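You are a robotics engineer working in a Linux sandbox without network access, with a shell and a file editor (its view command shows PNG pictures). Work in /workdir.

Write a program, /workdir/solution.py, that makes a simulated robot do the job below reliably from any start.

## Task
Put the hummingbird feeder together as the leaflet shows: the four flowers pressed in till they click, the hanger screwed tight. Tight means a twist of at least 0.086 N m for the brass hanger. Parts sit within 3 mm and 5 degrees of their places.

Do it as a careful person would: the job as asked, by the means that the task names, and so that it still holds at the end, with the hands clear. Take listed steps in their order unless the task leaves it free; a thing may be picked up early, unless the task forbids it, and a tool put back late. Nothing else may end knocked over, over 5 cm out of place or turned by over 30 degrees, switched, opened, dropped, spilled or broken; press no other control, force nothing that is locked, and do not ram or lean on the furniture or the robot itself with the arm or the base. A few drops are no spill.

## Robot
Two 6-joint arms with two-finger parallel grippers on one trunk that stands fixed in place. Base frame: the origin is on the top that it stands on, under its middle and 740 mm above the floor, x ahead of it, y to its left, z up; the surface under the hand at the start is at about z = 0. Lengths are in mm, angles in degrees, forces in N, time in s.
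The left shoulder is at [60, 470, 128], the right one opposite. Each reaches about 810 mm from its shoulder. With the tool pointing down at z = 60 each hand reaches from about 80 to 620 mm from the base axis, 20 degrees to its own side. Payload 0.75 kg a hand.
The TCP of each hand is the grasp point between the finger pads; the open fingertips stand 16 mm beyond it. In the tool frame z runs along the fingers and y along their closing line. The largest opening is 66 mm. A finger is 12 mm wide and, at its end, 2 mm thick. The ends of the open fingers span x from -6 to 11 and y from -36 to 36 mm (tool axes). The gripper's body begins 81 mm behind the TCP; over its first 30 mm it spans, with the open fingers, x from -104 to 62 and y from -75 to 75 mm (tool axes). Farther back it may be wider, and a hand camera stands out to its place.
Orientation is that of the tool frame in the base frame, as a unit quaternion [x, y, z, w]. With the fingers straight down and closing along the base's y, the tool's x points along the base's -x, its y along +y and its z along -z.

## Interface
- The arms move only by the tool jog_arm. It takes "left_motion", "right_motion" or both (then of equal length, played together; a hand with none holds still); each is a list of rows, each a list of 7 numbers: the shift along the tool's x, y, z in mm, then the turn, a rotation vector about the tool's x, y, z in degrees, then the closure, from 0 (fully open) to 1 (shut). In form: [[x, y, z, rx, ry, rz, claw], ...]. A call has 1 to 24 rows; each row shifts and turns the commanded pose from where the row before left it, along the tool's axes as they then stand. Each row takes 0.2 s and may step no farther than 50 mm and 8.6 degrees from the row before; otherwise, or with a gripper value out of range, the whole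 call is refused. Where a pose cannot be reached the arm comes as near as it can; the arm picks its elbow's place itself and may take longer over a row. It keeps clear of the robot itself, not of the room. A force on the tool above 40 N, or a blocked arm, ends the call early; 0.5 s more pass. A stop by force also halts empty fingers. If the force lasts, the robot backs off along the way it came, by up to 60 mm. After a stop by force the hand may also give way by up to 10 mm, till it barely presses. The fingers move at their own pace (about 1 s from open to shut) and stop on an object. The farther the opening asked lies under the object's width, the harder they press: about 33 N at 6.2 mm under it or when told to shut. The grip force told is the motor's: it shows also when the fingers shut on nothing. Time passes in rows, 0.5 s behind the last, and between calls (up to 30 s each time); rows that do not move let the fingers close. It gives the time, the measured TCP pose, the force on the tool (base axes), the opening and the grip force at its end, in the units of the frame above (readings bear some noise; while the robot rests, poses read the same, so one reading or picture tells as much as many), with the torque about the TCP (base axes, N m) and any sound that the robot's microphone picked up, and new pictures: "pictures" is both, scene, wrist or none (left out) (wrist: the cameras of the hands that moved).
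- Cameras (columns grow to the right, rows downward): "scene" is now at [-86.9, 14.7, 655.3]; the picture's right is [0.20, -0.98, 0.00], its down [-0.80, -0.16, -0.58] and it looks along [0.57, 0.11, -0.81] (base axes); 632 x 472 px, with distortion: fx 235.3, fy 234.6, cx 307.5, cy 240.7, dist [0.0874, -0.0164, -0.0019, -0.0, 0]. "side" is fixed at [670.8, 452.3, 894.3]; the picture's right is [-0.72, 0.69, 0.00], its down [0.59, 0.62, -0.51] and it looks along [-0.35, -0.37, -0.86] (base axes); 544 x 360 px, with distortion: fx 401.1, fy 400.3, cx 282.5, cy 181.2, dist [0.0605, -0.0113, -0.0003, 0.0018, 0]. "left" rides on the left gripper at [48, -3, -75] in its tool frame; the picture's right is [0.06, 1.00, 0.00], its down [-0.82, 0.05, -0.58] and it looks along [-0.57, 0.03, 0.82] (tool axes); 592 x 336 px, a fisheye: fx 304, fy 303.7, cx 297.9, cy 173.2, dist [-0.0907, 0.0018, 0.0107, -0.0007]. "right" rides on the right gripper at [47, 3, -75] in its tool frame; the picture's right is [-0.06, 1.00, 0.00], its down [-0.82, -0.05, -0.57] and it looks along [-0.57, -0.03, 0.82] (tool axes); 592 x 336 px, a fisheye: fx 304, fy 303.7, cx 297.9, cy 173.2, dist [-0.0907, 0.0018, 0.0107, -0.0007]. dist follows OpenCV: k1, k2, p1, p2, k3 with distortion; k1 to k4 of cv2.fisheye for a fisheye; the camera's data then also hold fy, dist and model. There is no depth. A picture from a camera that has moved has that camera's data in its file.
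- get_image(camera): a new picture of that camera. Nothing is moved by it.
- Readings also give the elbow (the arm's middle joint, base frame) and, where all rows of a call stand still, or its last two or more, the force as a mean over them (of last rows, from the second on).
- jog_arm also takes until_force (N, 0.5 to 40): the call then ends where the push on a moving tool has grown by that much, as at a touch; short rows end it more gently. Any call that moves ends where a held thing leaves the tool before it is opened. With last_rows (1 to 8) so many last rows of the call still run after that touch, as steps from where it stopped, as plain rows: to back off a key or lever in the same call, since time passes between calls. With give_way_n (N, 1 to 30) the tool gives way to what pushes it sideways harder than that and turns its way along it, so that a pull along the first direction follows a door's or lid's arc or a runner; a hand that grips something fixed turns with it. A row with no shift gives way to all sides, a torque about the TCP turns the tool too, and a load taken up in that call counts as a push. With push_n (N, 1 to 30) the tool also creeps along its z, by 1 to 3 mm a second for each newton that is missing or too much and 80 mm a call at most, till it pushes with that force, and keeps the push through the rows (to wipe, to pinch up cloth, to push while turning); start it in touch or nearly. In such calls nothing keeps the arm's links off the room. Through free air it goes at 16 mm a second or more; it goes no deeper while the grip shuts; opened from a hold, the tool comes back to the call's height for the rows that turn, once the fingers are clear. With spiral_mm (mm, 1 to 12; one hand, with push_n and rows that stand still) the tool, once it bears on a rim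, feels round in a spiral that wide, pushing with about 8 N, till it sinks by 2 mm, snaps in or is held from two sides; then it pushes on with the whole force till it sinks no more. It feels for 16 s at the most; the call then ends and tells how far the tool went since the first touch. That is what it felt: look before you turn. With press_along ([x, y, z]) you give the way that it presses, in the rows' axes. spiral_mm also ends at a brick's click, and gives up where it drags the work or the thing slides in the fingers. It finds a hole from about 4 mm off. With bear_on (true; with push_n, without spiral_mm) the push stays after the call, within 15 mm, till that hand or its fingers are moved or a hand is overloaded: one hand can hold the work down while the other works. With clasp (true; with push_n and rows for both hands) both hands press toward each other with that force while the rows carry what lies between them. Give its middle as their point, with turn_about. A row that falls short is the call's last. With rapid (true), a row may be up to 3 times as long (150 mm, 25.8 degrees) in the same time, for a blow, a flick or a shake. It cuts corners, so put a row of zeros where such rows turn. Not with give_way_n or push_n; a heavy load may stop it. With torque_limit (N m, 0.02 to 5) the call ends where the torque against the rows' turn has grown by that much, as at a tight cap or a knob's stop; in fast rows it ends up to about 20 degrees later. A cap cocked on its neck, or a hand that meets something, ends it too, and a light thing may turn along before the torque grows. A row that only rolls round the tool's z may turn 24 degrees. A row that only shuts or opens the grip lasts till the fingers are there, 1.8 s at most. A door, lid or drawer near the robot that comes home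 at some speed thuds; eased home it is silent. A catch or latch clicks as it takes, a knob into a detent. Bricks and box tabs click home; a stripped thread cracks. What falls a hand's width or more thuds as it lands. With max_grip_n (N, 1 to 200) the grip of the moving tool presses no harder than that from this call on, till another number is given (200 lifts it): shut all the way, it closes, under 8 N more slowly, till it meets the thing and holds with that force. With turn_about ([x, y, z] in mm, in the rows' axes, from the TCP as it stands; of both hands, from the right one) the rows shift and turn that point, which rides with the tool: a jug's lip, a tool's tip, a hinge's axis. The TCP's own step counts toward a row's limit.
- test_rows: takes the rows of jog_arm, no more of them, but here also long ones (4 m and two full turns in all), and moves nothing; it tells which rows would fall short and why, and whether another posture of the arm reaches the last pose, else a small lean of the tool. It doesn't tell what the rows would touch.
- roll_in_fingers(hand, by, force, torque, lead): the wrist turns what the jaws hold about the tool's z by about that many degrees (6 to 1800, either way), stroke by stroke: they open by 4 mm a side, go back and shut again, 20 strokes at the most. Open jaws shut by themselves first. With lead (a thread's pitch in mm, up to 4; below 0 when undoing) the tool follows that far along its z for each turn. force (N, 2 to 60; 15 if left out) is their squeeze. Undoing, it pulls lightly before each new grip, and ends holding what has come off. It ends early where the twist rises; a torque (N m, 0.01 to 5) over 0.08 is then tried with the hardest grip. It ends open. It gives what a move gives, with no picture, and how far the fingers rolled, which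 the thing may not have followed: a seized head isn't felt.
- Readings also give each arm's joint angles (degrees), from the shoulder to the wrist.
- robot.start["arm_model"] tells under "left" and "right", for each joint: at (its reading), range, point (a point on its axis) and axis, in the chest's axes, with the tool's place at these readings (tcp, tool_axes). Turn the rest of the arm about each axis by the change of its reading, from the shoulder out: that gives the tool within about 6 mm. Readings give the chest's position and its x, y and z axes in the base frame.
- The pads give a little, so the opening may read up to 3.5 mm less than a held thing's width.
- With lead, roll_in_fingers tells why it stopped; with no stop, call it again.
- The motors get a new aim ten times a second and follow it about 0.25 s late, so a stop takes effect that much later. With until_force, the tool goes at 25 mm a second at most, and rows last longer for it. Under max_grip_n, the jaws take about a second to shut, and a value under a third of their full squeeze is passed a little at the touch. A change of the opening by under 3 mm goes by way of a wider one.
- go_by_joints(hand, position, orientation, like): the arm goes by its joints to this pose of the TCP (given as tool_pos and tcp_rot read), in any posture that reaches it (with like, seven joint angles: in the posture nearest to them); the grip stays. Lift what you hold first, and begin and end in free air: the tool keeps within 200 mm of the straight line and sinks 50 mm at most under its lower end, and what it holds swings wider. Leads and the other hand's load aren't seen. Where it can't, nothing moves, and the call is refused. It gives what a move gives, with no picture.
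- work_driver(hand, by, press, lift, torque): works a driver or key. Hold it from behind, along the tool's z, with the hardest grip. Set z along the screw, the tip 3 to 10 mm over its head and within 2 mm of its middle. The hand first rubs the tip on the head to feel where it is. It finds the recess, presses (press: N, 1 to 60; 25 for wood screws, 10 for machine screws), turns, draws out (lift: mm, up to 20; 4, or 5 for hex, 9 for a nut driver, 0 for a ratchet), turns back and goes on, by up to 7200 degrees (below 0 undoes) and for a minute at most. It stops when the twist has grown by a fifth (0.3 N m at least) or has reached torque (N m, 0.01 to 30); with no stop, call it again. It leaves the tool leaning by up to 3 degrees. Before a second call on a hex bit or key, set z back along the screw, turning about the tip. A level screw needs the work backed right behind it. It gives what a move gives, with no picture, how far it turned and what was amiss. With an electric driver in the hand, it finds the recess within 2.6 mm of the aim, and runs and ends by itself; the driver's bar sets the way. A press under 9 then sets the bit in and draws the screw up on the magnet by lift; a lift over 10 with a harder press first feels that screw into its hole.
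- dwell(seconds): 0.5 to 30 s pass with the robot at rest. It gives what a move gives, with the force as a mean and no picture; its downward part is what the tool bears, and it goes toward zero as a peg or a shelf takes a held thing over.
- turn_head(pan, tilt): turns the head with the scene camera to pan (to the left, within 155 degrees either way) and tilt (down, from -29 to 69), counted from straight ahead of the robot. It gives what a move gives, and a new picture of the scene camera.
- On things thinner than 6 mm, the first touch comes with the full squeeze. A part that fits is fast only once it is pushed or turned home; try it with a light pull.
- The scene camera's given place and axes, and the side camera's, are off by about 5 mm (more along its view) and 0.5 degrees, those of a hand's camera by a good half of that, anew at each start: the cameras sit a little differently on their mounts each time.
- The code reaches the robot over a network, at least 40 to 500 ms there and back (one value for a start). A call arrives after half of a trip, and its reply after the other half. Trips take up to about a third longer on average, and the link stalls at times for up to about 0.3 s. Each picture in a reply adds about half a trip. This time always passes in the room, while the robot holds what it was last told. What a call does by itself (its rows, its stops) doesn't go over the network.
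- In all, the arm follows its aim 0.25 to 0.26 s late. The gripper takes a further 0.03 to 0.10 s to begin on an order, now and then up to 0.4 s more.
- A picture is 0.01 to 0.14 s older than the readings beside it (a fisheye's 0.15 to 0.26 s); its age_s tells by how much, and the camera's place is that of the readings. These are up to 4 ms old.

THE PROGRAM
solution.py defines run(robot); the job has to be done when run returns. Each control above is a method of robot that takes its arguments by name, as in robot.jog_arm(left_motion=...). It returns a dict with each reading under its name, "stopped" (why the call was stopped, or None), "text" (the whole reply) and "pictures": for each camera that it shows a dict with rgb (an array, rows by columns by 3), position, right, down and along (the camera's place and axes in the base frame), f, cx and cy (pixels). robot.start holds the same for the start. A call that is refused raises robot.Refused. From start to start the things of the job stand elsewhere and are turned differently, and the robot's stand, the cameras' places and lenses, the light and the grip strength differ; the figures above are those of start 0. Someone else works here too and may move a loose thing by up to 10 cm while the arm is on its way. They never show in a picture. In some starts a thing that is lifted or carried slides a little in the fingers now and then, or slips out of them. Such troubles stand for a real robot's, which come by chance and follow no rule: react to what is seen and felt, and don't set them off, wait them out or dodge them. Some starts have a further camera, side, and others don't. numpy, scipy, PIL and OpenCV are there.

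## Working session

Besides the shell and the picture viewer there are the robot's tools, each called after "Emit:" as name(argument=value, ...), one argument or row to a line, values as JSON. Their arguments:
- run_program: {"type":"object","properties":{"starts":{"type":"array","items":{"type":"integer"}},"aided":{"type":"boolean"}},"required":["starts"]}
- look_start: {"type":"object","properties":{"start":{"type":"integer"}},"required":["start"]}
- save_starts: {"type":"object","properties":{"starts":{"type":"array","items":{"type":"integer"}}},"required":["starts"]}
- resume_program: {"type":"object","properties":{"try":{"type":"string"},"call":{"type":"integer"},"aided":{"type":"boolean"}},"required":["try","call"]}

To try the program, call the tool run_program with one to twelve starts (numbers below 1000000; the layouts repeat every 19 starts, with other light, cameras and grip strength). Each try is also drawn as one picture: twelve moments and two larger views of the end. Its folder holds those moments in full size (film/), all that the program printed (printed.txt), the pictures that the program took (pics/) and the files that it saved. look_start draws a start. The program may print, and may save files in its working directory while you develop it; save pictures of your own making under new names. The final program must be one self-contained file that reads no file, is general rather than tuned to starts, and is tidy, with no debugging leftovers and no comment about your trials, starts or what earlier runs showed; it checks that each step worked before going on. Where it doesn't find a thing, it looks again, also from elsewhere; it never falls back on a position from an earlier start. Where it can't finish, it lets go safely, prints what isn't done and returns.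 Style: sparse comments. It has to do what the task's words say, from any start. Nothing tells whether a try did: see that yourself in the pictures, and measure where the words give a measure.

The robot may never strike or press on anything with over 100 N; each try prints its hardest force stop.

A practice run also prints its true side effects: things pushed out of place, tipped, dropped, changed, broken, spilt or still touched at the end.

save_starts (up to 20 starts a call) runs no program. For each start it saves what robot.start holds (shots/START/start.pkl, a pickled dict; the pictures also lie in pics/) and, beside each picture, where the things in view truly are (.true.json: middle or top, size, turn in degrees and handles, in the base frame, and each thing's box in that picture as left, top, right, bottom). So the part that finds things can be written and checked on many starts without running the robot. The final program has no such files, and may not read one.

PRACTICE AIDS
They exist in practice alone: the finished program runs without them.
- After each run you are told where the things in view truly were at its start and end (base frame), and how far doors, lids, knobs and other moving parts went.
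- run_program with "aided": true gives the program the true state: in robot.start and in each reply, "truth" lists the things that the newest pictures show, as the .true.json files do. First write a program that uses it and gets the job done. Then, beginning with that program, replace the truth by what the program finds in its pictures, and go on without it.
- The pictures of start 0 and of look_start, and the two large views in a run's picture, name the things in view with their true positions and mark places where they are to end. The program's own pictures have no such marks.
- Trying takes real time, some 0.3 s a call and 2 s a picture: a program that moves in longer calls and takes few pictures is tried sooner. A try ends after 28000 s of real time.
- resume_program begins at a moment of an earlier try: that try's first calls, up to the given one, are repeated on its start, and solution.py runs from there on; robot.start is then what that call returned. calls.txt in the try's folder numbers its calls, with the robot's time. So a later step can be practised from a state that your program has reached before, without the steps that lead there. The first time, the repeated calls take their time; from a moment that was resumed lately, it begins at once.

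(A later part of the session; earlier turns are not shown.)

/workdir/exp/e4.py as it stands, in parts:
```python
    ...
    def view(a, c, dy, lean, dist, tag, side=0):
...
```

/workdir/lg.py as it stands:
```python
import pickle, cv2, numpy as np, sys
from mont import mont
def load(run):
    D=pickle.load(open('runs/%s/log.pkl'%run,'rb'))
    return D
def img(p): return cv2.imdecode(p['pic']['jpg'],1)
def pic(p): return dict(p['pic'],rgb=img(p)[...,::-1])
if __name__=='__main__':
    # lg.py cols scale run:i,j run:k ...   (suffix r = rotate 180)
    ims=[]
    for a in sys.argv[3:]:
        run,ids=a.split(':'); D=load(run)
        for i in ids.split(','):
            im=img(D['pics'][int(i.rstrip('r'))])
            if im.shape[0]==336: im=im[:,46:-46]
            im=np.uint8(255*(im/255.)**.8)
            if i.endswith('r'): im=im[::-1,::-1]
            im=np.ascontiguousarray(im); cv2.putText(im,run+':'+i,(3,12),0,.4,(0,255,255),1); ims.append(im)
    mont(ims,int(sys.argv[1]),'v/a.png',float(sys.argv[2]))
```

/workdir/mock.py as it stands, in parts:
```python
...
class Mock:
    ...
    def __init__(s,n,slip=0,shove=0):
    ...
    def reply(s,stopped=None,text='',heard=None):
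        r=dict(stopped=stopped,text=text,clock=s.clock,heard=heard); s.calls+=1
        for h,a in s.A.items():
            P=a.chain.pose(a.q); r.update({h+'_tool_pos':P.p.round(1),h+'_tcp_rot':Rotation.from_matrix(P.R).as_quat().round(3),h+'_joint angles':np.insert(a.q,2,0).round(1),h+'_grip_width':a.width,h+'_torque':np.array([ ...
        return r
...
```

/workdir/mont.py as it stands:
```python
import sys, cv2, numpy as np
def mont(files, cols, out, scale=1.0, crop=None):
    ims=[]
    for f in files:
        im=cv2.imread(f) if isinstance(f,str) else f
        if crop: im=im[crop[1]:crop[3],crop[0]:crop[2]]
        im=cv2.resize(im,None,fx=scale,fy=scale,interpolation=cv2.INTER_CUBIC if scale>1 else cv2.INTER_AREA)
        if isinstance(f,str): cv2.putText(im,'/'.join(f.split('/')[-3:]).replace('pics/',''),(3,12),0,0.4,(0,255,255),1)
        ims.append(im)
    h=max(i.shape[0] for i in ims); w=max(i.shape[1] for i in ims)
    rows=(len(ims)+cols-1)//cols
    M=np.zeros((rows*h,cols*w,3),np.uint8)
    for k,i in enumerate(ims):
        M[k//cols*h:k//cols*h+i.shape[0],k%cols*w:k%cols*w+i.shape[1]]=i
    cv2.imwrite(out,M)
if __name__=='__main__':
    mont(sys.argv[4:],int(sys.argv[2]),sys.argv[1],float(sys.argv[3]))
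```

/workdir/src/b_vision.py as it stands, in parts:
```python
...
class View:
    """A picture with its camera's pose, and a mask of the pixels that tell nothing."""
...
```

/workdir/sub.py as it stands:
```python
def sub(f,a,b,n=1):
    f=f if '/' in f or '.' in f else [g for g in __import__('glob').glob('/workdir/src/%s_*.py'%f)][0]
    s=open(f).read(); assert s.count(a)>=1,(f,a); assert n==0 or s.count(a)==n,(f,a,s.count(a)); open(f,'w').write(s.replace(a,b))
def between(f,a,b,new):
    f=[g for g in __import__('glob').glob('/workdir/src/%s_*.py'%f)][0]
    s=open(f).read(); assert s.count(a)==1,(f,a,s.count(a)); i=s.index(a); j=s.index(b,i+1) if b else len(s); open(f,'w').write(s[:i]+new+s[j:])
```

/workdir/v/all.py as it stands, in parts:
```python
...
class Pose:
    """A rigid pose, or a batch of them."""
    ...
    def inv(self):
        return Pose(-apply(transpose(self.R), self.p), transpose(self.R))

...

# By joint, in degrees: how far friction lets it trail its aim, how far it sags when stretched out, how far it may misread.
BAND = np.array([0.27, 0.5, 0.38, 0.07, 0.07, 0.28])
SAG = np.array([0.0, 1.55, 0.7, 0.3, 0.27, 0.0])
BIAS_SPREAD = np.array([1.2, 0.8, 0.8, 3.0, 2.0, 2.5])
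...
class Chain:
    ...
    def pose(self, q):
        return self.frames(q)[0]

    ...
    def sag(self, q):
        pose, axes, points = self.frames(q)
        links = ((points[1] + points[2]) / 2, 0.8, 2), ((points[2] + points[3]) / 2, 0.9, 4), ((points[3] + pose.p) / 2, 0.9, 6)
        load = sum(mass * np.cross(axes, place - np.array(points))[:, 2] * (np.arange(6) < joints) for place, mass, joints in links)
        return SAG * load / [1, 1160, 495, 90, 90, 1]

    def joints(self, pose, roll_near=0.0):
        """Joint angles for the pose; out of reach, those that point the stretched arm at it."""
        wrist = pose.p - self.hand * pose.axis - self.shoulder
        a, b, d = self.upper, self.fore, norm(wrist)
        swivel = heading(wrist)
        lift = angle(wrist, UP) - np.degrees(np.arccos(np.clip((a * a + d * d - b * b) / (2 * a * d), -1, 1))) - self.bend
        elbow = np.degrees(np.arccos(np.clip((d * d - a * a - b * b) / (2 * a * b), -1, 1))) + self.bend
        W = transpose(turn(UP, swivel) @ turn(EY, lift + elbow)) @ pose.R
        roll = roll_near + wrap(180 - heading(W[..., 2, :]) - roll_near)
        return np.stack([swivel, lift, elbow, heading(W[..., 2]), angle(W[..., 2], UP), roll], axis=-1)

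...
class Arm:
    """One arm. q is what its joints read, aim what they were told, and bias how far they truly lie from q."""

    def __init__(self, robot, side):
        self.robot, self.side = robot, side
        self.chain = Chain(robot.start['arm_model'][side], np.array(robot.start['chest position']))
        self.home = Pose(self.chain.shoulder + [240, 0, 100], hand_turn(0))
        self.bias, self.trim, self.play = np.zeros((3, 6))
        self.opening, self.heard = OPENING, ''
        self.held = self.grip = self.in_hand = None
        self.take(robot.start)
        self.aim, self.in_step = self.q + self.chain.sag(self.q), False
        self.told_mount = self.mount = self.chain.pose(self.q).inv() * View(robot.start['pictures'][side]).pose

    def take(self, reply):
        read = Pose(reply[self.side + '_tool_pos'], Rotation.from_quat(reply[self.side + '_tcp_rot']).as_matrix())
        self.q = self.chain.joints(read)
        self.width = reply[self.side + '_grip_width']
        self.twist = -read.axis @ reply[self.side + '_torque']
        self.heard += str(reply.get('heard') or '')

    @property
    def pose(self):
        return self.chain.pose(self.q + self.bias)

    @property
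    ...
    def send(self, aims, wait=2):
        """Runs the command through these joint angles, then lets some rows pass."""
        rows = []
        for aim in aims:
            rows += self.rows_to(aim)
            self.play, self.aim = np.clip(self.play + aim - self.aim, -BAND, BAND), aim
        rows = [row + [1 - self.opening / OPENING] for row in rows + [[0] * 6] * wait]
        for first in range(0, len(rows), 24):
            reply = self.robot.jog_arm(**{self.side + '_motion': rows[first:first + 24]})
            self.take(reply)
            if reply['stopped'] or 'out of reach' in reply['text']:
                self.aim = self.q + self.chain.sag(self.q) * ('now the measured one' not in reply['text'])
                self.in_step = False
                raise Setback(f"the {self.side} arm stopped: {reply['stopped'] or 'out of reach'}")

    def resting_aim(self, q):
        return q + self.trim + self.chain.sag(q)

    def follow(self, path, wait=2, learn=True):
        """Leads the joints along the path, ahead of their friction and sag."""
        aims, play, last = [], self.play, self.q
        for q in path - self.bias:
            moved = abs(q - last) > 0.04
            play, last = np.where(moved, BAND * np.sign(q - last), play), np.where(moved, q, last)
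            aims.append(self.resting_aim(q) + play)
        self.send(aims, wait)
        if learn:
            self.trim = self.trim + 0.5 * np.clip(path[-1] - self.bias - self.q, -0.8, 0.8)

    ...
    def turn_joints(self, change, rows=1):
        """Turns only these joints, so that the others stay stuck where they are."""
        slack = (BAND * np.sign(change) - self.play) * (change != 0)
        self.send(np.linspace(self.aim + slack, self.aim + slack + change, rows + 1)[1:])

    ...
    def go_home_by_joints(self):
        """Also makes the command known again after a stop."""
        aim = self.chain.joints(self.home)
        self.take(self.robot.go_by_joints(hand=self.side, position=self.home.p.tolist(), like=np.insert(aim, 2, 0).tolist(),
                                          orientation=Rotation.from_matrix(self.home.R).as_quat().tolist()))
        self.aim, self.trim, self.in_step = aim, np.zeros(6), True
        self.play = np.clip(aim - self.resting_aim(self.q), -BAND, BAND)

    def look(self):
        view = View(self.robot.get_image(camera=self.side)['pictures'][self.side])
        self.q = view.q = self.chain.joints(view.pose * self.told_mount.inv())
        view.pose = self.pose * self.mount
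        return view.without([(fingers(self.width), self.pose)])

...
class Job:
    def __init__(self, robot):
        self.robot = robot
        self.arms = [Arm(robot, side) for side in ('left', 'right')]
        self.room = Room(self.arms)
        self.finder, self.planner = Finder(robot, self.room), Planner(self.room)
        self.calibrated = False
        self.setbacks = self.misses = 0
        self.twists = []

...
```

```bash
cd /workdir; cat mock.py; cat dev.py; cat t26.py; cat show.py; ls runs | tail -20; df -h . | tail -1
```

```text
# dev: crude kinematic stand-in for the robot, to shake out the job's logic
from dev import *
import os
COL={BASIN:(190,50,50),COVER:(170,35,35),FLOWER:(215,180,50),CUP:(30,100,50),HANGER:(160,130,55)}
class Mock:
    class Refused(Exception): pass
    def __init__(s,n,slip=0,shove=0):
        s.rng=np.random.default_rng(n); st=pickle.load(open('shots/%d/start.pkl'%(n%19),'rb')); s.st=st; s.slip,s.shove=slip,shove
        T=json.load(open(glob.glob('shots/%d/pics/*scene.true.json'%(n%19))[0]))['things']; s.things=[]; s.leaf=Pose([690,200,0],turn(UP,-90)); s.clock=0; s.calls=s.npics=0
        for t in T:
            nm=t['name'].split()[-1]; c=np.array(t['centre'])*LEVEL
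            if nm=='board': s.board=upright(c,t['yaw'])
            elif nm=='leaflet': s.leaf=upright(c,t['yaw'])
            elif nm in KINDS:
                k=KINDS[nm]; tilt=min(k.tilts,key=lambda x:abs(x-t['tilt'])); s.things.append(Thing(k,k.resting(c+(16 if t['foot_top_z'][0]>10 else 0)*UP,tilt,t['yaw']-(79 if 0<tilt<90 else 90))))
        s.basin=[t for t in s.things if t.kind is BASIN][0]; s.on=[s.basin]; s.turned=0
        s.A={}
        for h in ('left','right'):
            a=Arm.__new__(Arm); a.side=h; a.heard=''; a.chain=Chain(st['arm_model'][h],np.array(st['chest position'])); a.take(st)
            a.mount=a.chain.pose(a.q).inv()*View(st['pictures'][h]).pose; a.bias=s.rng.normal(size=6)*BIAS_SPREAD*.8; a.aim=a.q+a.chain.sag(a.q)*1.1; a.cmd=a.chain.pose(a.aim); a.play=np.zeros(6); a.held=None; a.opening=66; a.twist=0; a.force=0
            a.cam=a.mount.moved(np.r_[s.rng.normal(size=3)*1.5,s.rng.normal(size=3)*.003]); s.A[h]=a
        s.room=Room(list(s.A.values())); s.room.board=s.board; s.room.loose=s.things
        L=s.leaf.inv()(lattice(XS,YS,0)); s.room.tall=np.float32(norm(excess(abs(L[:,:2]),np.array([210,96])))).reshape(len(XS),len(YS))+8
        s.start=dict(s.reply(),arm_model=st['arm_model'],pictures={h:s.picture(h) for h in s.A}); s.start['chest position']=st['chest position']; s.bad=set()
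    def reply(s,stopped=None,text='',heard=None):
        r=dict(stopped=stopped,text=text,clock=s.clock,heard=heard); s.calls+=1
        for h,a in s.A.items():
            P=a.chain.pose(a.q); r.update({h+'_tool_pos':P.p.round(1),h+'_tcp_rot':Rotation.from_matrix(P.R).as_quat().round(3),h+'_joint angles':np.insert(a.q,2,0).round(1),h+'_grip_width':a.width,h+'_torque':np.array([0,0,a.twist+s.rng.normal()*.03]),h+'_wrist_force':np.array([0,0,a.force])})
        return r
    def picture(s,h):
        s.npics+=1; p=dict(s.st['pictures'][h]); v=View(p)
        if h=='scene':
            R=turn(EY,55)@np.array([[0,0,1],[-1,0,0],[0,-1,0.]]); told=Pose([-87,0,655],R); v.pose=told.moved(np.array([3,-4,3,.005,-.004,.003]))
        else: a=s.A[h]; told=a.chain.pose(a.q)*a.mount; v.pose=a.pose*a.cam
        H,W=v.hidden.shape; im=np.zeros((H*2,W*2,3),np.uint8); im[:]=(140,155,175); items=[]
        def px(X): return np.int32(np.clip(v.project(X)*2+.5,-4000,4000)*8)
        def poly(X,c):
            if (v.pose.inv()(X)[:,2]>5).all(): cv2.fillConvexPoly(im,cv2.convexHull(px(X)),c,8,3)
        if h=='scene':
            for i in range(14):
                for j in range(9): poly(s.leaf([[-210+30*(i+u),-96+10*(j+w),30*(j+w)] for u in (0,1) for w in (0,1)]),[(230,230,220),(170,40,40),(215,180,50)][(i+2*j)%3])
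        poly(s.board(BOARD.points),(190,140,95))
        def key(t): return (t not in s.on[:2] and not (t.kind in (BASIN,COVER) and t.pose.p[2]<5), t.kind is not BASIN, t.pose.p[2]>40, -norm(t.pose.p-v.pose.p))
        def shape(S,P,c):
            for hull in S.hulls: poly(P(hull),c)
            for line,r in S.tubes:
                X=P(line); side=unit(np.cross(np.gradient(X,axis=0),X-v.pose.p))*r
                for k in range(0,len(X)-1,3): k2=min(k+3,len(X)-1); poly(np.array([X[k]+side[k],X[k]-side[k],X[k2]+side[k2],X[k2]-side[k2]]),c)
            if (P.inv()(v.pose.p))[2]>25:
                for x,y,z,r,o in S.rims: poly(P(circle(r,z)+[x,y,0]),c if o>0 else tuple(int(u*.55) for u in c))
        for t in sorted(s.things,key=key):
            S=t.kind.shape; shape(S,t.pose,COL[t.kind])
            if S.drum: poly(t.pose(lathe((73,0),(73,30))),(215,220,230))
            if t is s.on[-1 if len(s.on)<2 else 1]: poly(s.basin.pose(BASIN.shape.inset.points),COL[HANGER])
        for a in s.A.values(): shape(fingers(a.width),a.pose,(25,25,28))
        im=cv2.GaussianBlur(cv2.resize(im,(W,H),interpolation=cv2.INTER_AREA),(0,0),.6)+s.rng.normal(size=(H,W,1))
        p.update(rgb=np.uint8(np.clip(im,0,255)),position=told.p,right=told.R[:,0].round(4),down=told.R[:,1].round(4),along=told.R[:,2].round(4)); s.lastpic=p['rgb']; return p
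    def get_image(s,camera): s.clock+=.4; return dict(pictures={camera:s.picture(camera)})
    def turn_head(s,pan,tilt): s.clock+=1; return dict(s.reply(),pictures={'scene':s.picture('scene')})
    def go_by_joints(s,hand,position,orientation,like):
        a=s.A[hand]; a.cmd=Pose(position,Rotation.from_quat(orientation).as_matrix()); s.step(a,a.chain.joints(a.cmd)); s.clock+=2; return s.reply()
    def put(s,t,P):
        D=P*t.pose.inv()
        for u in (s.on[1:] if t is s.basin else []): u.pose=D*u.pose
        t.pose=P
    def mouth(s,t):
        k=t.kind
        if k is BASIN or (k is FLOWER and len(s.on)<2): return None,0
        pts=s.on[1].pose(PORTS) if k is FLOWER else s.basin.pose.p[None]; d=norm((pts-t.pose.p)*LEVEL); return pts[np.argmin(d)]*LEVEL,d.min()
    def step(s,a,aim):
        a.play=np.clip(a.play+aim-a.aim,-BAND*1.1,BAND*1.1); moved=abs(aim-a.aim)>1e-3; a.aim=aim
        a.q=aim-a.play-a.chain.sag(aim)*1.1; a.force=0; t=a.held; heard=None; a.wob=getattr(a,'wob',np.zeros(6))
        if moved.any(): a.wob=np.where(moved,s.rng.normal(size=6)*.04,a.wob); a.wob[4]=s.rng.normal()*.15
        a.q=a.q+a.wob
        if t:
            old=t.pose; s.put(t,a.pose*a.in_hand); m,d=s.mouth(t); k=t.kind; shift=np.zeros(3); inside=t in s.on[1:] or (m is not None and norm((old.p-m)*LEVEL)<3 and old.p[2]<k.mouth-.3)
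            low=t.pose(k.shape.points)[:,2].min(); floor=t.pose.p[2]-low
            if m is not None and (d<14 or inside):
                if inside or d<(2.4 if k is FLOWER else 1.0):
                    floor=k.seat if k is not HANGER else max(70.3,74.3-s.turned/400)
                    if t.pose.p[2]<k.mouth-.3: shift=(m-t.pose.p)*LEVEL
                else: floor=k.mouth
            shift[2]=max(-9*(t in s.on[1:] and k in (HANGER,FLOWER)),floor-t.pose.p[2]); ax=[0,1,2] if shift[:2].any() and shift[2] else [0,1] if shift[:2].any() else [2]
            if shift.any():
                Jp=a.chain.jacobian(a.q+a.bias,t.pose.p)[ax]; F=np.zeros(3); F[ax]=np.linalg.solve(Jp/STIFFNESS@Jp.T,shift[ax]); a.force=F[2]
                a.q=a.q+F[ax]@Jp/STIFFNESS; s.put(t,a.pose*a.in_hand)
            if k is FLOWER and inside and a.force>6 and t not in s.on: s.on.append(t); heard='snap'
            if k is HANGER and inside:
                s.turned=max(0,s.turned-wrap(t.pose.yaw-old.yaw)); a.twist=.08+np.clip((s.turned-1600)*.0085,0,.25)
                if s.turned>100 and t not in s.on: s.on.append(t)
        o=hand_balls(a.width); s.room.loose=[u for u in s.things if u is not t and not (t is s.basin and u in s.on) and not (norm(u.pose(u.kind.grips[0].height*UP)-a.pose.p)<45 and a.opening>0 and u.kind in (HANGER,BASIN,COVER,CUP))]
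        if t and not (m is not None and (d<14 or inside)): o=np.vstack([o,balls(a.in_hand(lathe(*t.kind.outline,n=16)),-1)])
        g=np.r_[s.room.gaps(a.pose,o),s.room.gap_to_partner(a,a.pose,o)]; names=['table','leaflet','board','pole']+['base']*4+[u.kind.name for u in s.room.loose]+['partner']
        if g.min()<-2 and (names[np.argmin(g)],s.calls//5) not in s.bad: s.bad.add((names[np.argmin(g)],s.calls//5)); print('   TOUCH',s.calls,a.side,names[np.argmin(g)],g.min().round(1),a.pose.p,t and t.kind.name)
        return heard
    def drop(s,a,tumble=False):
        a.play=np.clip(a.aim-a.chain.sag(a.aim)*1.1-a.q,-BAND*1.1,BAND*1.1); t,a.held=a.held,None; k=t.kind; m,d=s.mouth(t); P=t.pose
        if m is not None and d<2 and P.p[2]<k.mouth-1:
            t.pose=upright(m+(P.p[2] if k is HANGER else k.seat+(2 if k is FLOWER and t not in s.on else 0))*UP,P.yaw)
            if k in (COVER,CUP) and t not in s.on: s.on.append(t)
            return
        c=P(k.shape.middle)*LEVEL; tilt=0 if P.tilt<10 or len(k.tilts)==1 else 180 if P.tilt>125 and 180 in k.tilts else k.tilts[1]
        if tumble and len(k.tilts)>1: tilt=s.rng.choice(k.tilts); c=c+s.rng.normal(size=3)*LEVEL*20
        else: print('   put',k.name,'tilt %.0f low %.1f'%(P.tilt,P(k.shape.points)[:,2].min()),c)
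        z=16 if s.room.from_board(c[None])[0]<0 else 32 if len(s.on)>1 and k is not BASIN and norm(c-s.basin.pose.p)<75 else 0
        s.put(t,k.resting(c+z*UP,tilt,(s.rng.random()*360 if tumble else heading(P.axis)) if tilt%180 else P.yaw-90))
    def jog_arm(s,left_motion=None,right_motion=None):
        a=s.A['left' if left_motion else 'right']; rows=np.array(left_motion or right_motion); heard=None; json.dumps(left_motion or right_motion)
        assert 1<=len(rows)<=24 and (norm(rows[:,:3])<=50).all() and ((norm(rows[:,3:6])<=8.6)|((abs(rows[:,:5]).max(1)==0)&(abs(rows[:,5])<=24))).all() and 0<=rows[0,6]<=1,rows
        s.clock+=.8+.2*len(rows)
        for r in rows:
            o=66*(1-r[6])
            if o==0 and a.opening>0:
                a.width=0
                for t in s.things:
                    for g in t.kind.grips:
                        e=a.pose.inv()(t.pose(g.height*UP))-g.pinch; ax=(a.pose.inv()*t.pose).axis; lean=np.degrees(np.arctan2(-ax[0],-ax[2]))
                        if not a.held and abs(e[0])<4.5 and abs(e[1])<8 and abs(e[2])<4 and min(abs(wrap(lean-l)) for gg,l in t.kind.holds if gg is g)<8:
                            a.held=t; a.width=g.width; a.in_hand=(a.pose.inv()*t.pose).shifted(-e*EY)
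                            if not (t.kind is HANGER and s.turned): print('   grasp',a.side,t.kind.name,e,'lean %.0f world %.0f'%(lean,angle(a.pose.axis,-UP)),'q',a.q.round())
            elif o>0:
                if a.held: s.drop(a)
                a.width=o
            a.opening=o; a.cmd=a.cmd*Pose(r[:3],exp(np.radians(r[3:6]))); aim=a.chain.joints(a.cmd,a.aim[5])
            if not ((aim>a.chain.low-[0,0,2.9,0,0,0])&(aim<a.chain.high)).all(): a.cmd=a.chain.pose(a.aim); print('   LIMIT',aim); return s.reply(text='out of reach')
            heard=s.step(a,aim) or heard
            if a.held and a.held not in s.on[1:] and a.force==0 and r[:6].any() and s.rng.random()<s.slip:
                if s.rng.random()<.4: print('   SLIP OUT',a.held.kind.name); s.drop(a,True); a.width=0; return s.reply(stopped='the held thing left the tool')
                print('   SLIDE'); P=Pose([3,0,8]); a.in_hand=P*Pose(s.rng.normal(size=3)*[1.5,0,1.5],turn(EY,s.rng.normal()*6))*P.inv()*a.in_hand
            if s.shove and not a.held:
                for t in s.things:
                    if t not in s.on[1:] and 70<norm(t.pose.p-a.pose.p)<150 and s.rng.random()<.01:
                        for _ in range(30):
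                            d=turn(UP,s.rng.random()*360)@EX*70; s.room.loose=[u for u in s.things if u is not t and not (t is s.basin and u in s.on)]
                            if s.room.gaps(Pose(t.pose.p*LEVEL+d),balls(-200*UP,t.kind.radius))[1:].min()>10 and t.pose.p[2]<10: print('   SHOVE',t.kind.name); s.put(t,t.pose.shifted(d)); s.shove-=1; break
        return s.reply(heard=heard)
if __name__=='__main__':
    import dev; exec(open('exp/logger.py').read(),dev.__dict__)
    slip,shove=float(sys.argv[1]),int(sys.argv[2])
    for n in map(int,sys.argv[3:]):
        t0=time.time(); print('== start',n); m=Mock(n,slip,shove); os.makedirs('v/m%d'%n,exist_ok=True); J=dev.run(m,open('v/m%d/notes.txt'%n,'w')); dev.LOG[0].save('v/m%d/log.pkl'%n)
        print('== end',n,'on',len(m.on),'turned %.0f'%m.turned,'clock %.0f calls %d pics %d real %.0f'%(m.clock,m.calls,m.npics,time.time()-t0),'bias err',max(abs(a.bias-m.A[a.side].bias).max() for a in J.arms).round(2),flush=True)
import glob,pickle,json,sys,time
exec(compile(''.join(open(f).read() for f in sorted(glob.glob('/workdir/src/[a-z]_*.py'))),'/workdir/v/all.py','exec'))
open('/workdir/v/all.py','w').write(''.join(open(f).read() for f in sorted(glob.glob('/workdir/src/[a-z]_*.py'))))
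np.set_printoptions(precision=2,suppress=True,linewidth=200)
from lg import load,img,pic
from mont import mont
KINDS={k.name.split()[-1]:k for k in (BASIN,)+STEPS}
KINDS['feeder']=copy.copy(COVER); KINDS['feeder'].shape=COVER_ON_BASIN
def ev(a,b): return a.error_to(b)*[1,1,1,57.3,57.3,57.3]
def draw(v,shape,pose,size=300,box=None):
    X,D,off=(np.concatenate(x) for x in zip(*[match_edges(v,q,pose,2) for q in (shape,shape.inset) if q]))
    uv=v.project(pose(shape.points)); lo=np.maximum(uv.min(0)-8,0); hi=np.minimum(uv.max(0)+8,v.rgb.shape[1::-1]); c=(lo+hi)/2; w=max(20,(hi-lo).max())
    if box: c,w=np.array(box[:2]),box[2]
    s=size/w; M=np.array([[s,0,size/2-s*c[0]],[0,s,size/2-s*c[1]]])
    im=cv2.warpAffine(np.uint8(255*(np.clip(v.rgb[...,::-1],0,255)/255)**.8),M,(size,size),flags=cv2.INTER_CUBIC)
    for p,o in zip(v.project(pose(X)),off):
        cv2.circle(im,tuple(np.int32((M@np.r_[p,1])*16)),14,(0,255,0) if abs(o)<1 else (255,0,255),-1,cv2.LINE_AA,4)
    return im
def read_pose(r,h): return Pose(r[h+'_tool_pos'],Rotation.from_quat(r[h+'_tcp_rot']).as_matrix())
def logged_view(L,n):
    """view with the pose from the readings, the hand's pose, fingers masked"""
    e=L['pics'][n]; h=e['h']; ch=L.setdefault('ch'+h,None) or Chain(L['start']['arm_model'][h],np.array(L['start']['chest position'])); L['ch'+h]=ch
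    v=View(pic(e)); hand=ch.pose(ch.joints(read_pose(e['r'],h))+e['bias'][h]); v.pose=hand*Pose(**e['mount'][h])
    return v.without([(fingers(e['r'][h+'_grip_width']),hand)]),hand
def truth_of(e,name,near=None):
    t=[t for t in e['truth'] or [] if t['name'].endswith(name)]
    return min(t,key=lambda t:0 if near is None else norm(np.array(t['centre'])-near)) if t else None
from dev import *
ims=[]
for d in ('runs/014_start101','runs/014_start103','runs/014_start116'):
    L=pickle.load(open(d+'/log.pkl','rb')); ref=None
    for n,e in enumerate(L['pics']):
        f=[f for f in e['fits'] if f[0]=='hanger']; t=truth_of(e,'hanger')
        if not f or not t or t['tilt']>3 or e['r'][e['h']+'_grip_width']<10 or t['centre'][2]>70: continue
        v,hand=logged_view(L,n); T=upright(np.r_[t['centre'][:2],t['foot_top_z'][0]],t['yaw'])
        a=angle(T.inv()(v.pose.p)-20*UP,UP)
        F=locate(v,Thing(HANGER,T if a>28 or ref is None else T.shifted(ref)),25,slack=(15,15,float(sys.argv[1])),tilt=float(sys.argv[2]),yaw=8)
        if a>28: ref=(F.pose.p-T.p)*LEVEL
        print(d[-3:],n,'a%.0f'%a,'%.2f/%d'%(F.share,F.count),'ring',F.pose(66*UP)-T(66*UP)-(ref if ref is not None else 0),'t%.1f y%.1f'%(F.pose.tilt,wrap(F.pose.yaw-T.yaw,180)),'old %.2f'%f[-1][3])
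        if F.share<.75 or n%5==0: z=draw(v,HANGER.shape,F.pose,240); cv2.putText(z,'%d %.2f'%(n,F.share),(3,14),0,.5,(255,255,255),1); ims.append(z)
ims=ims[:24]; ims+=[ims[0]*0]*(-len(ims)%8)
cv2.imwrite('v/s.png',np.vstack([np.hstack(ims[i:i+8]) for i in range(0,len(ims),8)]))
# dev: show.py <dir> <pic numbers or a-b> : logged pictures with their fits
from dev import *
d=sys.argv[1]; L=pickle.load(open(d+'/log.pkl','rb')); ims=[]; zoom='z' in sys.argv
for a in sys.argv[2:]:
    if a=='z': continue
    for n in (range(int(a.split('-')[0]),int(a.split('-')[1])+1) if '-' in a else [int(a)]):
        e=L['pics'][n]; v=View(pic(e)); im=np.uint8(255*(v.rgb[...,::-1]/255)**.8); im=cv2.resize(im,None,fx=2,fy=2,interpolation=cv2.INTER_CUBIC)
        for name,P,V,share,count in e['fits']:
            v.pose=Pose(**V); P=Pose(**P); S=KINDS[name].shape
            if zoom: z=draw(v,S,P,330); cv2.putText(z,'%d %s %.2f/%d'%(n,name,share,count),(3,14),0,.5,(255,255,255),1); ims.append(z); continue
            X,D,off=match_edges(v,S,P,2)
            for p,o in zip(v.project(P(X)),off): cv2.circle(im,tuple(np.int32((p*2+.5)*16)),18,(0,255,0) if abs(o)<1 else (255,0,255),-1,cv2.LINE_AA,4)
        if not zoom:
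            im=cv2.resize(im,(660,int(660*im.shape[0]/im.shape[1])),interpolation=cv2.INTER_AREA); cv2.putText(im,'%d %s'%(n,e['h']),(3,16),0,.6,(255,255,255),2); ims.append(im)
H=max(i.shape[0] for i in ims); ims=[np.pad(i,((0,H-i.shape[0]),(0,0),(0,0))) for i in ims]; c=min(len(ims),6 if zoom else 3 if len(ims)>4 else 2); ims+=[ims[0]*0]*(-len(ims)%c)
cv2.imwrite('v/s.png',np.vstack([np.hstack(ims[i:i+c]) for i in range(0,len(ims),c)]))
012_start19
012_start21
012_start22
012_start23
012_start24
012_start26
012_start29
012_start31
012_start32
012_start34
012_start35
012_start37
013_start39
013_start42
013_start44
013_start45
014_start101
014_start103
014_start116
014_start118
/dev/vda        252G  2.8G   79G   4% /
```

```bash
cd /workdir; cat t21.py t22.py; grep -h "check_hold" runs/014_start101/notes.txt | awk '{$1="";print}' | cut -c1-170 | awk 'NR%6==1' | head -40; grep -h register runs/014_start1*/notes.txt | grep hanger | cut -c1-200 | head
```

```text
from dev import *
def P(r,h): return Pose(r[h+'_tool_pos'],Rotation.from_quat(r[h+'_tcp_rot']).as_matrix())
D={}
for d in sys.argv[1:]:
  L=pickle.load(open(d+'/log.pkl','rb'))
  for h in ('left','right'):
    ch=Chain(L['start']['arm_model'][h],np.array(L['start']['chest position']))
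    rows=[];prev=None
    for i,e in enumerate(L['log']):
        if 'r' not in e: continue
        q=ch.joints(P(e['r'],h))
        if h+'_motion' in e['args'] and prev is not None and i>5:
            rows.append(np.r_[i,q,q-prev,e['aim'][h],e['play'][h],ch.sag(q),e['trim'][h],e['r'][h+'_wrist_force'],e['r'][h+'_grip_width']])
        prev=q
    a=np.array(rows); D[d,h]=a
    q,dq,aim,play,sag=(a[:,1+6*k:7+6*k] for k in range(5))
    r=aim-q-sag; print(d[-8:],h,len(a))
    free=ch.pose(q).p[:,2]>85
    for j in range(6):
        up=free&(play[:,j]>BAND[j]*.99)&(abs(dq[:,j])>.5); dn=free&(play[:,j]<-BAND[j]*.99)&(abs(dq[:,j])>.5)
        print('   j%d band %.2f trim %.2f  sd up %.2f dn %.2f  n %d %d'%(j+1,(np.median(r[up,j])-np.median(r[dn,j]))/2,(np.median(r[up,j])+np.median(r[dn,j]))/2,r[up,j].std(),r[dn,j].std(),up.sum(),dn.sum()),end='\n' if j%2 else '')
pickle.dump(D,open('v/fr.pkl','wb'))
from dev import *
D=pickle.load(open('v/fr.pkl','rb'))
for j in range(6):
  print('joint',j+1)
  allr=[]
  for (d,h),a in D.items():
    q,dq,aim,play,sag=(a[:,1+6*k:7+6*k] for k in range(5))
    L=None
    r=aim-q-sag; s=np.sign(play[:,j]); 
    ch=D.get('ch') 
    ok=(abs(play[:,j])>BAND[j]*.99)&(abs(dq[:,j])>.7)&(abs(r).max(1)<1.8)&(a[:,-1]>25)|((abs(play[:,j])>BAND[j]*.99)&(abs(dq[:,j])>3)&(abs(r).max(1)<1.8))
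    load=abs(sag[:,j]) if j else abs(sag[:,1])
    if j==5: load=abs(sag[:,1])
    A=np.c_[np.ones(len(a)),s,s*load,sag[:,j]][ok]; y=r[ok,j]
    x=np.linalg.lstsq(A,y,rcond=None)[0]; x0=np.linalg.lstsq(A[:,:2],y,rcond=None)[0]
    print('  ',d[-3:],h[0],ok.sum(),x,'sd %.2f vs %.2f'%((y-A@x).std(),(y-A[:,:2]@x0).std()),'load %.2f..%.2f'%(load[ok].min(),load[ok].max()))
    allr.append(np.c_[A,y])
  B=np.vstack(allr); x=np.linalg.lstsq(B[:,:4],B[:,4],rcond=None)[0]; print('  all',x,(B[:,4]-B[:,:4]@x).std())
 75s p20] check_hold -> p20 basin fit<399.9 -94.2 16.0 y28 t0.9> 0.99/217 in hand <1.4 0.1 70.4 y-120 t179.9> w 5.00
 156s p39] check_hold -> p38 cover fit<220.9 10.5 70.6 y-165 t0.2> 0.98/239 in hand <3.1 0.1 31.3 y-45 t174.9> w 34.90
 212s p56] check_hold -> p55 flower fit<232.4 -36.3 35.4 y44 t0.4> 0.87/71 in hand <2.1 -0.6 27.8 y-149 t178.2> w 26.80
 269s p73] check_hold -> p72 flower fit<263.7 23.0 28.3 y-60 t1.1> 0.92/82 in hand <3.2 0.2 28.5 y-75 t179.4> w 26.40
 330s p90] check_hold -> p89 flower fit<171.1 -2.4 33.9 y-37 t1.3> 0.98/80 in hand <1.5 -0.7 28.5 y-83 t174.2> w 26.50
 393s p107] check_hold -> p106 flower fit<207.3 58.8 37.8 y60 t2.3> 0.96/79 in hand <2.8 -0.3 27.7 y90 t175.0> w 26.50
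 444s p124] check_hold -> p123 ant guard cup fit<217.9 10.6 85.0 y28 t0.7> 0.61/178 in hand <1.3 0.2 21.8 y122 t179.7> w 44.30
 552s p144] check_hold -> p144 hanger fit<366.7 -54.0 46.5 y123 t57.8> 0.44/34 in hand <-1.1 -1.6 61.4 y180 t177.8> w 4.90
 582s p156] check_hold -> p155 hanger fit<220.9 17.2 71.0 y33 t9.6> 0.40/17 in hand <6.0 -4.2 61.3 y-177 t174.8> w 4.90
 602s p168] check_hold -> p167 hanger fit<217.8 10.7 95.4 y59 t2.8> 0.35/35 in hand <5.6 -1.3 61.9 y179 t179.3> w 4.90
 622s p180] check_hold -> p179 hanger fit<222.8 9.5 78.6 y44 t15.9> 0.43/20 in hand <4.7 2.7 61.7 y177 t178.9> w 4.90
[32 50s p14]    register -> hanger<210.8 -299.6 0.5 y-21 t0.3> (true [ 209. -300.   42.] 160.00 0 (0.00 83.00) err [ 1.7  0.6 -1. ])
[351 536s p140]    register -> hanger<393.2 -104.8 0.9 y120 t0.1> (true [ 393. -107.   42.] -59.00 0 (0.00 83.00) err [ 0.2  2.3 -0.6])
[475 691s p194]    register -> hanger<176.3 -90.3 12.6 y-124 t97.7> (true [149. -40.  29.] 108.00 122 (-10.00 68.00) err [ -3.2 -24.1 -21.9])
[480 705s p196]    register -> hanger<154.0 34.1 10.0 y-19 t94.2> (true [149. -40.  29.] 108.00 122 (-10.00 68.00) err [-10.9  37.  -22. ])
[484 716s p198]    register -> hanger<193.4 -9.3 10.9 y-74 t96.2> (true [149. -40.  29.] 108.00 122 (-10.00 68.00) err [  5.4  20.7 -22.4])
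[38 69s p17]    register -> hanger<407.3 -224.4 15.8 y19 t0.8> (true [ 411. -219.   58.] 21.00 0 (16.00 99.00) err [-3.6 -4.9 -1.7])
[607 905s p249]    register -> hanger<192.2 -221.5 -0.2 y60 t0.6> (true [ 194. -219.   42.] 61.00 0 (0.00 83.00) err [-2.1 -2.2 -1.7])
[36 54s p16]    register -> hanger<404.7 -279.3 16.6 y50 t0.4> (true [ 400. -278.   58.] 50.00 0 (16.00 99.00) err [ 4.9 -1.1 -0.9])
[710 824s p293]    register -> hanger<191.4 -280.0 1.2 y60 t0.5> (true [ 186. -279.   42.] 60.00 0 (0.00 83.00) err [ 5.5 -0.7 -0.3])
[722 842s p298]    register -> hanger<191.3 -279.6 1.0 y60 t0.4> (true [ 186. -279.   42.] 60.00 0 (0.00 83.00) err [ 5.4 -0.4 -0.5])
```

```bash
cd /workdir; cat > /tmp/e1.py <<'EOF'
from sub import *
sub('d','''# By joint, in degrees: how far friction lets it trail its aim, how far it sags when stretched out, how far it may misread.
BAND = np.array([0.27, 0.5, 0.38, 0.07, 0.07, 0.28])
''','''# By joint, in degrees: how far friction lets it trail its aim without load, how far it sags at full stretch, how far it may misread.
BAND = np.array([0.25, 0.14, 0.19, 0.05, 0.05, 0.23])
''')
sub('d','''    def joints(self, pose, roll_near=0.0):''','''    def band(self, q):
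        return BAND + 0.5 * abs(self.sag(q))

    def joints(self, pose, roll_near=0.0):''')
sub('d','''    def __init__(self, robot, side):
        self.robot, self.side = robot, side
''','''    def __init__(self, robot, side, both):
        self.robot, self.side, self.both = robot, side, both
''')
sub('d','''        self.take(robot.start)
''','''        self.read(robot.start)
''')
sub('d','''        self.told_mount = self.mount = self.chain.pose(self.q).inv() * View(robot.start['pictures'][side]).pose

    def take(self, reply):
        read = Pose(reply[self.side + '_tool_pos'], Rotation.from_quat(reply[self.side + '_tcp_rot']).as_matrix())
        self.q = self.chain.joints(read)
        self.width = reply[self.side + '_grip_width']
        self.twist = -read.axis @ reply[self.side + '_torque']
        self.heard += str(reply.get('heard') or '')
''','''        self.told_mount = self.mount = self.chain.pose(self.q).inv() * View(robot.start['pictures'][side]).pose

    def read(self, reply):
        tool = Pose(reply[self.side + '_tool_pos'], Rotation.from_quat(reply[self.side + '_tcp_rot']).as_matrix())
        self.q = self.chain.joints(tool)
        self.width = reply[self.side + '_grip_width']
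        self.twist = -tool.axis @ reply[self.side + '_torque']

    def take(self, reply):
        self.heard += str(reply.get('heard') or '')
        for arm in self.both:
            arm.read(reply)
''')
sub('d','''            self.play, self.aim = np.clip(self.play + aim - self.aim, -BAND, BAND), aim
''','''            self.play, self.aim = self.within_band(self.play + aim - self.aim, aim), aim
''')
sub('d','''    def resting_aim(self, q):''','''    def within_band(self, play, q):
        return np.clip(play, -self.chain.band(q), self.chain.band(q))

    def resting_aim(self, q):''')
sub('d','''np.where(moved, BAND * np.sign(q - last), play), np.where(moved, q, last)''','''np.where(moved, self.chain.band(q) * np.sign(q - last), play), np.where(moved, q, last)''')
sub('d','''        slack = (BAND * np.sign(change) - self.play) * (change != 0)''','''        slack = (self.chain.band(self.aim) * np.sign(change) - self.play) * (change != 0)''')
sub('d','''        self.play = np.clip(aim - self.resting_aim(self.q), -BAND, BAND)''','''        self.play = self.within_band(aim - self.resting_aim(self.q), aim)''')
sub('d','''        self.q = view.q = self.chain.joints(view.pose * self.told_mount.inv())
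        view.pose = self.pose * self.mount
''','''        view.q, view.pose = self.q, self.pose * self.mount
''')
sub('g',"""        self.arms = [Arm(robot, side) for side in ('left', 'right')]
""","""        self.arms = []
        self.arms += [Arm(robot, side, self.arms) for side in ('left', 'right')]
""")
EOF
python3 /tmp/e1.py; grep -n "BAND" src/*.py mock.py; sed -n 1,30p t19.py; grep -n "stroke\|tw \|screw" runs/014_start116/notes.txt | head -60 | cut -c1-160
```

```text
src/d_arm.py:6:BAND = np.array([0.25, 0.14, 0.19, 0.05, 0.05, 0.23])
src/d_arm.py:83:        return BAND + 0.5 * abs(self.sag(q))
mock.py:71:        a.play=np.clip(a.play+aim-a.aim,-BAND*1.1,BAND*1.1); moved=abs(aim-a.aim)>1e-3; a.aim=aim
mock.py:97:        a.play=np.clip(a.aim-a.chain.sag(a.aim)*1.1-a.q,-BAND*1.1,BAND*1.1); t,a.held=a.held,None; k=t.kind; m,d=s.mouth(t); P=t.pose
from dev import *
d=sys.argv[1]; L=pickle.load(open(d+'/log.pkl','rb')); side=sys.argv[2]; a,b=int(sys.argv[3]),int(sys.argv[4])
np.set_printoptions(precision=2,suppress=True,linewidth=200)
pics={p['n']:p for p in L['pics']}
for i in range(a,b):
    e=L['log'][i]
    if 'r' in e:
        r=e['r']; print(i+1,e['call'],len(e['args'].get(side+'_motion',[])),'%.1f'%r['clock'],np.array(r[side+'_tool_pos']),np.delete(r[side+'_joint angles'],2),'aim',e['aim'][side],'F',np.array(r[side+'_wrist_force']))
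    else:
        p=pics.get(i+1); print(i+1,e['call'],e['args'],np.array(p['pic']['position']),np.array(p['pic']['along']))
```

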